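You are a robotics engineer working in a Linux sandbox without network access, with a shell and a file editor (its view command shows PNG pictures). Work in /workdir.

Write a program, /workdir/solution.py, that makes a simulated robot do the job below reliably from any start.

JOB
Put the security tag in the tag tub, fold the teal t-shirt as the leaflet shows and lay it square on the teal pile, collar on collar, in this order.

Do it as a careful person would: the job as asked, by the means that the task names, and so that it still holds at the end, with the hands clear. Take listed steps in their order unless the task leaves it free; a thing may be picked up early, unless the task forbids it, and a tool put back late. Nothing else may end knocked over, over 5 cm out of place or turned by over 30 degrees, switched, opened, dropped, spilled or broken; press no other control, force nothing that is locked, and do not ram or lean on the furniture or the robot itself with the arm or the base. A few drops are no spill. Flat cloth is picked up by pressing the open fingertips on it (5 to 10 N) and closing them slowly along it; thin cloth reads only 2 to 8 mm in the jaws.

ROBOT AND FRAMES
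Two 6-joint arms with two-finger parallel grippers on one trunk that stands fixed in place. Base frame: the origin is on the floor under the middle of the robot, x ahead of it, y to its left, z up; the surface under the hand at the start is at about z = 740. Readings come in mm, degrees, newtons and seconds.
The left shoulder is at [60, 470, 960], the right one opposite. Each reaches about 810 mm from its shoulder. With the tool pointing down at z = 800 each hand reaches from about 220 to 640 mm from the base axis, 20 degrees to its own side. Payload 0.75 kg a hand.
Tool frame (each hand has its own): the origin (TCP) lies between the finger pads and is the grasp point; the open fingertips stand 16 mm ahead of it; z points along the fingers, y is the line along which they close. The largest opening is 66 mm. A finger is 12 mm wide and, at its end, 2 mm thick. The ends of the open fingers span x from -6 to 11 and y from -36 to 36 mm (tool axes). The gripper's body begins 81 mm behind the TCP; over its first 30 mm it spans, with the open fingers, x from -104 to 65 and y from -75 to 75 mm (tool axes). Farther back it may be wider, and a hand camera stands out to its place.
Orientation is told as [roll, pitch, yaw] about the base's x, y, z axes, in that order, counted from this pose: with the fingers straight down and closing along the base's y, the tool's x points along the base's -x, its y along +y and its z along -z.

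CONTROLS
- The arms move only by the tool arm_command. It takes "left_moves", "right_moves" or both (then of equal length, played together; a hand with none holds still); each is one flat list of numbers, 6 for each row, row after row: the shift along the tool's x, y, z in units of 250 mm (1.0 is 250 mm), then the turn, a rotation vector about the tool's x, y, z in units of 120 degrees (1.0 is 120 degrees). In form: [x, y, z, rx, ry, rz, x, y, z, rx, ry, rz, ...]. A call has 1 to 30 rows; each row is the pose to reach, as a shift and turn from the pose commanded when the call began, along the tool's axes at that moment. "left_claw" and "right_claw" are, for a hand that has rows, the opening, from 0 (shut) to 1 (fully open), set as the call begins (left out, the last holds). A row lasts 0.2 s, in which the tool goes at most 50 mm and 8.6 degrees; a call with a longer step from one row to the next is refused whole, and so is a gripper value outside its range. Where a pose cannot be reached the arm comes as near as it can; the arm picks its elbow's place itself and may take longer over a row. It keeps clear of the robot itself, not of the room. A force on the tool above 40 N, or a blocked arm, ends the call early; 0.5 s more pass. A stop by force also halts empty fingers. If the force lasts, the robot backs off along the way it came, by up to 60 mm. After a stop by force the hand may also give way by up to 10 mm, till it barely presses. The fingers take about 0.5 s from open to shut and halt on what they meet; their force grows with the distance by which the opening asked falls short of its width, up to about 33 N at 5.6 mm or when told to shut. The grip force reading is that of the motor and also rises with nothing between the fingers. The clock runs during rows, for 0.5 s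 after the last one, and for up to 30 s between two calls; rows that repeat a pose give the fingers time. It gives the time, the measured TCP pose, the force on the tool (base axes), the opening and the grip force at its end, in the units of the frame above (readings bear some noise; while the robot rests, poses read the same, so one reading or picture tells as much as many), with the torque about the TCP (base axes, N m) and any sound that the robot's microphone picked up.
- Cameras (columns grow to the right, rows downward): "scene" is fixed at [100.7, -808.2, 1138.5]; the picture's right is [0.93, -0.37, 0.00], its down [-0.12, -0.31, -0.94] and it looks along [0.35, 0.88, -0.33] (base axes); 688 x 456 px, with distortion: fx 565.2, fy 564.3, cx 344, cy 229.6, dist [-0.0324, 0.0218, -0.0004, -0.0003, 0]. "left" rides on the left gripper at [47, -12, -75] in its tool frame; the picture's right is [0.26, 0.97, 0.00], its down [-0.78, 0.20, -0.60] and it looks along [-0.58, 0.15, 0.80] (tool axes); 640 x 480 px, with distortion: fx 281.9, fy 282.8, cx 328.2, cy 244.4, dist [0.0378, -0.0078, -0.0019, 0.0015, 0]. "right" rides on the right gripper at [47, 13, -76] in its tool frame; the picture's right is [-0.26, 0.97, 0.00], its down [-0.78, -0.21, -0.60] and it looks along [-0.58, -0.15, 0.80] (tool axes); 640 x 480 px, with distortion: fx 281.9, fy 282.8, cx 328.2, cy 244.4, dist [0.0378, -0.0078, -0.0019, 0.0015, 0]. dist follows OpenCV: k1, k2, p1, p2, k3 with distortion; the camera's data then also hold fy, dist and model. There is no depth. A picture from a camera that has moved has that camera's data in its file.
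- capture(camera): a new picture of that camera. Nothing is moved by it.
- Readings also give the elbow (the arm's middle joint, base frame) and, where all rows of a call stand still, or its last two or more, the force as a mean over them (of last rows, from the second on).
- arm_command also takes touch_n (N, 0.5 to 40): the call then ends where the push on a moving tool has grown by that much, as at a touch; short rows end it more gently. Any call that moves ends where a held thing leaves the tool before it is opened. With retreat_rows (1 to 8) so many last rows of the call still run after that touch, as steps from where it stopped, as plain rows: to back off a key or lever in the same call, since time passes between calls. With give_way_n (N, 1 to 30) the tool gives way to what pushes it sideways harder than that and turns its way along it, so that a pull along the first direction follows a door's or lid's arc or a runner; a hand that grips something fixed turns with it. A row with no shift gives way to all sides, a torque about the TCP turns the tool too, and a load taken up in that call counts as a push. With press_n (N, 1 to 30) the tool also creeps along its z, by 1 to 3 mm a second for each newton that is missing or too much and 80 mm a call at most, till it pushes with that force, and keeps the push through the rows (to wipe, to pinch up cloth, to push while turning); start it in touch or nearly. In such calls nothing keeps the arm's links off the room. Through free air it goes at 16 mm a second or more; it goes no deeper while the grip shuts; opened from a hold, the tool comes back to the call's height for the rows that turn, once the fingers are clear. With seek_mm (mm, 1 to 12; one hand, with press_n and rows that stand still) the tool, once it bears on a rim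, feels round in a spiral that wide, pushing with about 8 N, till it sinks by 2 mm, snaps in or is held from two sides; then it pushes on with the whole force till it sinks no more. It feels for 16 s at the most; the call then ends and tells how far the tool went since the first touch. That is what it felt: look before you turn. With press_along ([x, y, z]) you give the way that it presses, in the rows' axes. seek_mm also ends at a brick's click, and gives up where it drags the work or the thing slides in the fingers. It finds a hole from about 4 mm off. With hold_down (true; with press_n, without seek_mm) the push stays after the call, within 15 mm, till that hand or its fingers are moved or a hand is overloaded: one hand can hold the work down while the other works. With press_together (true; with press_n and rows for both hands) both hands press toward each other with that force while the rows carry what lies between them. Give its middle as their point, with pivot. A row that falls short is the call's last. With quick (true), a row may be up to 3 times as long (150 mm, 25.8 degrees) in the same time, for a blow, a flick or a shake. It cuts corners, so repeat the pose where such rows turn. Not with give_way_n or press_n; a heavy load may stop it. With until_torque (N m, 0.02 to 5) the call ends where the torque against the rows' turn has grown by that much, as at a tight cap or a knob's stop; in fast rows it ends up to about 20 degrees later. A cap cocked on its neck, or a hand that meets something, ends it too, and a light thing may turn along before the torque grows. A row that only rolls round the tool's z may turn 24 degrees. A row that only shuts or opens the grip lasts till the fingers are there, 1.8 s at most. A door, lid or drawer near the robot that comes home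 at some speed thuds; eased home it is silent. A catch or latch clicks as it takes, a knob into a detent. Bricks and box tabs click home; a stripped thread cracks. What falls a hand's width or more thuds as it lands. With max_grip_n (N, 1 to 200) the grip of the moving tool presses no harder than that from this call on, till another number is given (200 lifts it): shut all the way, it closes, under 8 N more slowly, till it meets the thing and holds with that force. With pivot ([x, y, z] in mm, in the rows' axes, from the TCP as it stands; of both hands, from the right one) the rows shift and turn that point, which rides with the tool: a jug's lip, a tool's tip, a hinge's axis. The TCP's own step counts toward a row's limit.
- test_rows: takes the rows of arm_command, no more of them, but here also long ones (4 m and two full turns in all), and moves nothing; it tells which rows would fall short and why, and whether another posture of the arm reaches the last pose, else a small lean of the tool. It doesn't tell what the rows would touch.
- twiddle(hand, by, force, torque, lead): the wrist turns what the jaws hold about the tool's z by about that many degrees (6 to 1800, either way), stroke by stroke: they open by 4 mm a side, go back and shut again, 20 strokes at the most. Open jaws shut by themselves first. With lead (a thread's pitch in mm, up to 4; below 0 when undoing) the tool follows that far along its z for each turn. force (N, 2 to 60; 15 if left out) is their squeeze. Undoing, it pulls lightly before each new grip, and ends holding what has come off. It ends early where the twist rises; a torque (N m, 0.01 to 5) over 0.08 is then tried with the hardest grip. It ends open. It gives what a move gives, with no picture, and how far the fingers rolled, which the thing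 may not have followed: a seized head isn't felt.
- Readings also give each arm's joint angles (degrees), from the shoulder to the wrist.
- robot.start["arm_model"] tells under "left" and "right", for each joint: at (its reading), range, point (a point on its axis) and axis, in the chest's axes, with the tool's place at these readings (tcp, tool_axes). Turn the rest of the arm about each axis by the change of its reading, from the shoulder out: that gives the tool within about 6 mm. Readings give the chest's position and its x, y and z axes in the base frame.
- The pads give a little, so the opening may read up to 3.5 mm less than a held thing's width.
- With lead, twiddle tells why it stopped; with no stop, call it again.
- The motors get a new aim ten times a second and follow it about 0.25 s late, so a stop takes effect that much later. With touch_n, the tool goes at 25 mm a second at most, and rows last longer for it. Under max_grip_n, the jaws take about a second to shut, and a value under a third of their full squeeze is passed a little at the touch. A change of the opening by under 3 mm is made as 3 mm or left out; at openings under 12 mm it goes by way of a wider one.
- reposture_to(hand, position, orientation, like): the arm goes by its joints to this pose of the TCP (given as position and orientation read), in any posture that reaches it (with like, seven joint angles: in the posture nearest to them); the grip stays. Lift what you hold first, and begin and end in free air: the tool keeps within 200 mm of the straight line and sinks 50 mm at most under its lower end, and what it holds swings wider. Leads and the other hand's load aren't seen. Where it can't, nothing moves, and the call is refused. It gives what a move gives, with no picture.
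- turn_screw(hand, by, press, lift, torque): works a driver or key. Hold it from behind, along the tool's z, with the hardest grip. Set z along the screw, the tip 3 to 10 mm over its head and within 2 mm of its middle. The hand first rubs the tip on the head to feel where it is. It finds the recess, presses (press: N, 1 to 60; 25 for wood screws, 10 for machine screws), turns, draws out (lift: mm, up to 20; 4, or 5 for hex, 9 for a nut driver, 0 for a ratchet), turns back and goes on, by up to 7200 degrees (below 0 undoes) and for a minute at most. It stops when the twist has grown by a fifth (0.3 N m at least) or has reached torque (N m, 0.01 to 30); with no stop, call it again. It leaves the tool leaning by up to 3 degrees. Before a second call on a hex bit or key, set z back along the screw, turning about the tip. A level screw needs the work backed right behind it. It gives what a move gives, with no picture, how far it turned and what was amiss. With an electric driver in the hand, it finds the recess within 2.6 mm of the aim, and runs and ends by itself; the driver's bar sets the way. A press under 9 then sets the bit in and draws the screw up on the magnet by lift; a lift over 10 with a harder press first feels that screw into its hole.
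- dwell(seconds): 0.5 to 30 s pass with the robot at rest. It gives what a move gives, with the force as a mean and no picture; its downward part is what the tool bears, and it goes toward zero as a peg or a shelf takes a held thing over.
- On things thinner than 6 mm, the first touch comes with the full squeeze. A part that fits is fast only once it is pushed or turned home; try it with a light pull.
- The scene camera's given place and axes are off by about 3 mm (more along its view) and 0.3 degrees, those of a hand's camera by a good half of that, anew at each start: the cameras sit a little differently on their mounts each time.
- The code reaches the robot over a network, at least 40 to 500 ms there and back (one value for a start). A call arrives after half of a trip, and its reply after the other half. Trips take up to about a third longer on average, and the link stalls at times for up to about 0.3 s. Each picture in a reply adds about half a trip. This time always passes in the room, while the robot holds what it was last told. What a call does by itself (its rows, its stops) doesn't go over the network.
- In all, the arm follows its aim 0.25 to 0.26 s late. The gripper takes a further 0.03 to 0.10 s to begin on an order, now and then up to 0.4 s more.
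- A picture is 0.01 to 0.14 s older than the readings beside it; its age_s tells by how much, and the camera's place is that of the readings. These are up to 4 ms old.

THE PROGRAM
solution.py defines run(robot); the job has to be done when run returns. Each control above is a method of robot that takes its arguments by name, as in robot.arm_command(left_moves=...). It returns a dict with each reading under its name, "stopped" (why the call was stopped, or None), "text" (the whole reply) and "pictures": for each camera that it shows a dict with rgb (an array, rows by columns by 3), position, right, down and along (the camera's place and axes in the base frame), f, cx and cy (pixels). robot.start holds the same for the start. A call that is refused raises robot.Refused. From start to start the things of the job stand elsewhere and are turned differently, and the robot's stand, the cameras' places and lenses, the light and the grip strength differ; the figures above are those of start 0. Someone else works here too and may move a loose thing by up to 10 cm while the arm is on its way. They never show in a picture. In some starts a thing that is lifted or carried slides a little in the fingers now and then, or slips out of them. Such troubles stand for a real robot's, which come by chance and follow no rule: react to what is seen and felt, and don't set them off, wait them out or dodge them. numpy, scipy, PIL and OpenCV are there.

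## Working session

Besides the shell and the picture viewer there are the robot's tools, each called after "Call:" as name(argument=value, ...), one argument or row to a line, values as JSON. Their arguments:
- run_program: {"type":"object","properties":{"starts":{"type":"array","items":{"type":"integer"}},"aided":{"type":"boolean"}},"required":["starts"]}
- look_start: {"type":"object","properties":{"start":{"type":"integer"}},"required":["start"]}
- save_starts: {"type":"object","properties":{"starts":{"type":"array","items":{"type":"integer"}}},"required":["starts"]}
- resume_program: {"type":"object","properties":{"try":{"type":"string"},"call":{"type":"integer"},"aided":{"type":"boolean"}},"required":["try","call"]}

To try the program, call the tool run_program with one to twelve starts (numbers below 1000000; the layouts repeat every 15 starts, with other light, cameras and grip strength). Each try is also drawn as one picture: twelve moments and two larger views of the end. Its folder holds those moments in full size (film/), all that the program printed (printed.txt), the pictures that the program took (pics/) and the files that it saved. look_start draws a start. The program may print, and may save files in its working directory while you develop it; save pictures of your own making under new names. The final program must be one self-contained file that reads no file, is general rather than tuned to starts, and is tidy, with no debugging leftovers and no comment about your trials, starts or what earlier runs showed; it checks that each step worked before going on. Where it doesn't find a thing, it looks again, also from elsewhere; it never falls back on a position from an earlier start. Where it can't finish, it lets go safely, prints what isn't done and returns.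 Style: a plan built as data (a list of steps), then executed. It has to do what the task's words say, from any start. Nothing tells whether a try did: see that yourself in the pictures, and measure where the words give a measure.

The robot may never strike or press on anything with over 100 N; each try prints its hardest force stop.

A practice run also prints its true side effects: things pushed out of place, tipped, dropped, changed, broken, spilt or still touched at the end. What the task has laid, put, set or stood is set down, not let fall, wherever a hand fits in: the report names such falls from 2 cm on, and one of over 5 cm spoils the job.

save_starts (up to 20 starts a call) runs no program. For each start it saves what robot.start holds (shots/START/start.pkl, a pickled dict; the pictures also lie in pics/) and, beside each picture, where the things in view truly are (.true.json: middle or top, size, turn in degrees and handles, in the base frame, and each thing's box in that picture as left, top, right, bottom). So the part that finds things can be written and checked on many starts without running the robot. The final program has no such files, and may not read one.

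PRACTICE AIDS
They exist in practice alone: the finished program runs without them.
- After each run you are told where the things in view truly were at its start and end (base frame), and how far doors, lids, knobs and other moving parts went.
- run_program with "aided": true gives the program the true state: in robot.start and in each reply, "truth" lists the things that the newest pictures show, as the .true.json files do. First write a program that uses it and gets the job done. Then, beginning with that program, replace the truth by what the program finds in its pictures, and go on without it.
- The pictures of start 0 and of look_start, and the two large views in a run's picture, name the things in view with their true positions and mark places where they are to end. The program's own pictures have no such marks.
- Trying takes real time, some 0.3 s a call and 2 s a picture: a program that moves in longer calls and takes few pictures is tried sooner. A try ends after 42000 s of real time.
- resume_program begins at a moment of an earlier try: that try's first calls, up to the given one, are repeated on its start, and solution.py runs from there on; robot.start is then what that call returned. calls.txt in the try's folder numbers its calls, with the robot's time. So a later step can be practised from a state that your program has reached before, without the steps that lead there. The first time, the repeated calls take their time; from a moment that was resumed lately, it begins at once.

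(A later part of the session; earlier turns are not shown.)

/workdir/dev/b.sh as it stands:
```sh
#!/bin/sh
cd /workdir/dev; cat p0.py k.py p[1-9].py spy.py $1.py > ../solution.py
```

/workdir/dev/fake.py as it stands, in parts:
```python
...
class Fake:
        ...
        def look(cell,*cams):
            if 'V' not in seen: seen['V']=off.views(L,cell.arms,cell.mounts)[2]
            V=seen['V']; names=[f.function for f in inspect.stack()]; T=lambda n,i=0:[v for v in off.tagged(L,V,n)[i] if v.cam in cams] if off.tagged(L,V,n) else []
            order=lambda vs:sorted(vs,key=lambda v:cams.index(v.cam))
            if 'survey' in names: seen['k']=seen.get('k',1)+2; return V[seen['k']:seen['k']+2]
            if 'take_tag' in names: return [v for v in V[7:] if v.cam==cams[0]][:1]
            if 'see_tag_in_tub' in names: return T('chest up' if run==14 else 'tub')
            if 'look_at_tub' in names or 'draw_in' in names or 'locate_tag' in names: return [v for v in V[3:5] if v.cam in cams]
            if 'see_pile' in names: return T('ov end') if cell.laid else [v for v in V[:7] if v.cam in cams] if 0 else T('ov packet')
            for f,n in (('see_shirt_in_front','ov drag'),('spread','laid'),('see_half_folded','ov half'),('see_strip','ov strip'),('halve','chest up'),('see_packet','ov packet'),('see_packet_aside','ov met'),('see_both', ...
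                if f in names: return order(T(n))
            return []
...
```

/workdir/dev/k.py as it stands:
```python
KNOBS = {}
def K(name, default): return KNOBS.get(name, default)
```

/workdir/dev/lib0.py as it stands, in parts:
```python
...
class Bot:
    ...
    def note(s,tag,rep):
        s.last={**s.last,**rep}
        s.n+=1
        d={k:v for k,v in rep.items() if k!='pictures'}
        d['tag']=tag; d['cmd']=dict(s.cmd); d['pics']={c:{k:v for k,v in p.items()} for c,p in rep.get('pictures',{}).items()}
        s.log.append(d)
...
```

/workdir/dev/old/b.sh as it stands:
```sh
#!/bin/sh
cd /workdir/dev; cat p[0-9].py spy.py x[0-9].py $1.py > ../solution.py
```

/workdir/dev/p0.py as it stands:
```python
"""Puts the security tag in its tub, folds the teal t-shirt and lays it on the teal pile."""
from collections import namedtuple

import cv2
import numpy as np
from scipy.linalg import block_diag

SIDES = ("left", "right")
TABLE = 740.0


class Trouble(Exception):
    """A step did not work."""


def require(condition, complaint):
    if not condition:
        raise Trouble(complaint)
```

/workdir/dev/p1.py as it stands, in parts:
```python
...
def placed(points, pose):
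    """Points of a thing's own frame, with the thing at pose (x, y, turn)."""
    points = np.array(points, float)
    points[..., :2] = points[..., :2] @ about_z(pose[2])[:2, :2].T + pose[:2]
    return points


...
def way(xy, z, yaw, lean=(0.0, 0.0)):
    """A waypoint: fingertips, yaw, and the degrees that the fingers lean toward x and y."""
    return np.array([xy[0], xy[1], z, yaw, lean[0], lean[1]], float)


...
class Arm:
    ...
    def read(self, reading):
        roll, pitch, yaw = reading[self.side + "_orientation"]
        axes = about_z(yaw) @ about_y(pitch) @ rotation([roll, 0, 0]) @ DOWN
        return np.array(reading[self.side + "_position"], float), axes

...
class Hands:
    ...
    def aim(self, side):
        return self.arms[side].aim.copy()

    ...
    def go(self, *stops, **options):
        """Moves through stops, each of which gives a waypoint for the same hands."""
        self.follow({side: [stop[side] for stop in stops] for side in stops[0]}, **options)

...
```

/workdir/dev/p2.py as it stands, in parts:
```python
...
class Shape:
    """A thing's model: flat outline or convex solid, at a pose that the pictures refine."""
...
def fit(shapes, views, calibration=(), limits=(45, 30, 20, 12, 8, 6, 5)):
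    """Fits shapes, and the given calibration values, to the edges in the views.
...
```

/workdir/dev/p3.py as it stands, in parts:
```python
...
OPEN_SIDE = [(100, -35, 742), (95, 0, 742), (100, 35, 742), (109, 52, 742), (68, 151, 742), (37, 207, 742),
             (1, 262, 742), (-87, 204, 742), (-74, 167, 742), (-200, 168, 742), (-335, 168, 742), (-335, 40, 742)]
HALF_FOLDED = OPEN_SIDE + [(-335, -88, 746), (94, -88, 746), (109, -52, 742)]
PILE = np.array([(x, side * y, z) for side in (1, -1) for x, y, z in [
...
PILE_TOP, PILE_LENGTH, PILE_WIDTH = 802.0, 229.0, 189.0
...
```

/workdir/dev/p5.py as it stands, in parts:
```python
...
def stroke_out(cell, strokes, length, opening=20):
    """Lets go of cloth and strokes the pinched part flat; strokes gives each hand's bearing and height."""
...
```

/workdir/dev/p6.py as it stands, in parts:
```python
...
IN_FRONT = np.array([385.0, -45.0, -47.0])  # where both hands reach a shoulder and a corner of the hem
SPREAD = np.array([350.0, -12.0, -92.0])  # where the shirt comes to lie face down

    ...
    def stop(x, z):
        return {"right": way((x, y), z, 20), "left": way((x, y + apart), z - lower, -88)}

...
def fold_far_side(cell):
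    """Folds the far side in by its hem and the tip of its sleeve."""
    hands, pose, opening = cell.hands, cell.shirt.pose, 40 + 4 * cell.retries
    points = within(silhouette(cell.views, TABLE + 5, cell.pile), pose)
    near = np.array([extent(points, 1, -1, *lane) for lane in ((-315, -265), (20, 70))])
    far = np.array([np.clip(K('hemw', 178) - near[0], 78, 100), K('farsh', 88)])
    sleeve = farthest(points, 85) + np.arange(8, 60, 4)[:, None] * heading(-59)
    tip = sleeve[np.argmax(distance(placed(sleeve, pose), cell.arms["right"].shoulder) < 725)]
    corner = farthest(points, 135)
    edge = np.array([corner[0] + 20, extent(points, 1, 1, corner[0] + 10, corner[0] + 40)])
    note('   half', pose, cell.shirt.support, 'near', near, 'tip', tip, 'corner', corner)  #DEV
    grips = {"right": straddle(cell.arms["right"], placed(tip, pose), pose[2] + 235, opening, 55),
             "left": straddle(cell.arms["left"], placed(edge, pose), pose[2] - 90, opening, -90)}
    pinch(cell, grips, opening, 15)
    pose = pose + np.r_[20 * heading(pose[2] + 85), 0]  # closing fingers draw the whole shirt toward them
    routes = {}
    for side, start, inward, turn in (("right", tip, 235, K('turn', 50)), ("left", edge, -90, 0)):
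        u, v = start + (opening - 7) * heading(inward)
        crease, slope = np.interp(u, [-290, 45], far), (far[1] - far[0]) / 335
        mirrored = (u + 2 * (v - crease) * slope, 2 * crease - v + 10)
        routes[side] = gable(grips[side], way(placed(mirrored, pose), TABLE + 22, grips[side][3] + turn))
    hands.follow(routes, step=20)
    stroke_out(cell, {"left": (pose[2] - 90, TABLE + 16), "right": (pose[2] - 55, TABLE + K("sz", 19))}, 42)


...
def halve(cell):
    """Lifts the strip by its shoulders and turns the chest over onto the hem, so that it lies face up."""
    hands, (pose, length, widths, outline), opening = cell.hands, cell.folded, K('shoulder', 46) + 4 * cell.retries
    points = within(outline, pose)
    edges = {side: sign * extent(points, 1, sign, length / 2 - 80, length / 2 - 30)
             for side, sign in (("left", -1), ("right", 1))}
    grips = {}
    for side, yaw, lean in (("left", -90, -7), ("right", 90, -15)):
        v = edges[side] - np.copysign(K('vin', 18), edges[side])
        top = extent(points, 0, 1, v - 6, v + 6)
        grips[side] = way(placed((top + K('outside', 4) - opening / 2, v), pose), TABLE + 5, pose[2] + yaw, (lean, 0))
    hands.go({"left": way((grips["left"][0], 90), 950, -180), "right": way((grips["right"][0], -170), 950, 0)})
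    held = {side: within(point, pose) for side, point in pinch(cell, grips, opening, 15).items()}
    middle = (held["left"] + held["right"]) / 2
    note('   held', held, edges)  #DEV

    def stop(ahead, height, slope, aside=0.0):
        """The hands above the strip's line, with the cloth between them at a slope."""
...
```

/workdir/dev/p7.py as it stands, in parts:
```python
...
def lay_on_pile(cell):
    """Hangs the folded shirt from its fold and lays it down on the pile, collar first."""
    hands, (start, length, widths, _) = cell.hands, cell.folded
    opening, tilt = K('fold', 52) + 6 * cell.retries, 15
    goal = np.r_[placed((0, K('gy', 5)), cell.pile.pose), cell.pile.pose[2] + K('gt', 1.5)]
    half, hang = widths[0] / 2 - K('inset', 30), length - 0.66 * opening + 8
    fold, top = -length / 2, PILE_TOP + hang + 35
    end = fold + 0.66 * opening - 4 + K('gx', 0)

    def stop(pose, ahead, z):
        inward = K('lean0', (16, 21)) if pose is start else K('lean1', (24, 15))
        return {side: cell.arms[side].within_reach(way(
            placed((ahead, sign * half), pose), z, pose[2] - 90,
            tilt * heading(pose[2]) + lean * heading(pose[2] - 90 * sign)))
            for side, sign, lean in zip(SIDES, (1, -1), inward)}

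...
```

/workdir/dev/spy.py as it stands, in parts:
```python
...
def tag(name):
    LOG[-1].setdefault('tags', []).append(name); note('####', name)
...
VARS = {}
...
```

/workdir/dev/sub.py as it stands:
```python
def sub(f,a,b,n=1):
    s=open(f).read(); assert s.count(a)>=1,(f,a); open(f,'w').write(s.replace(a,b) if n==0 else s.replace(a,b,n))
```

View /workdir/dev/z.png

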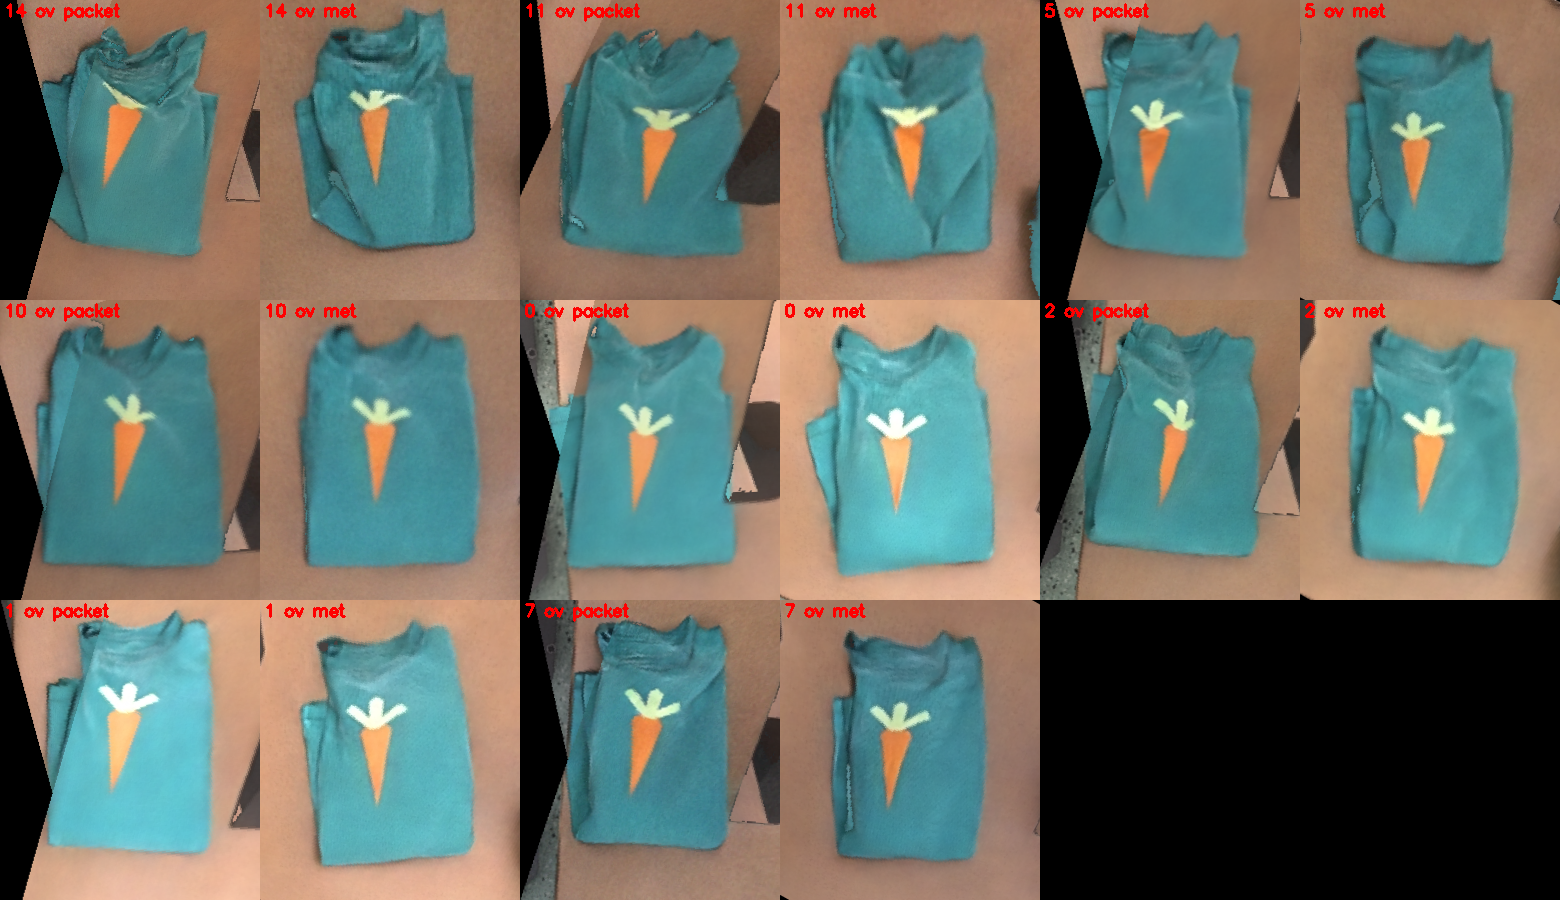

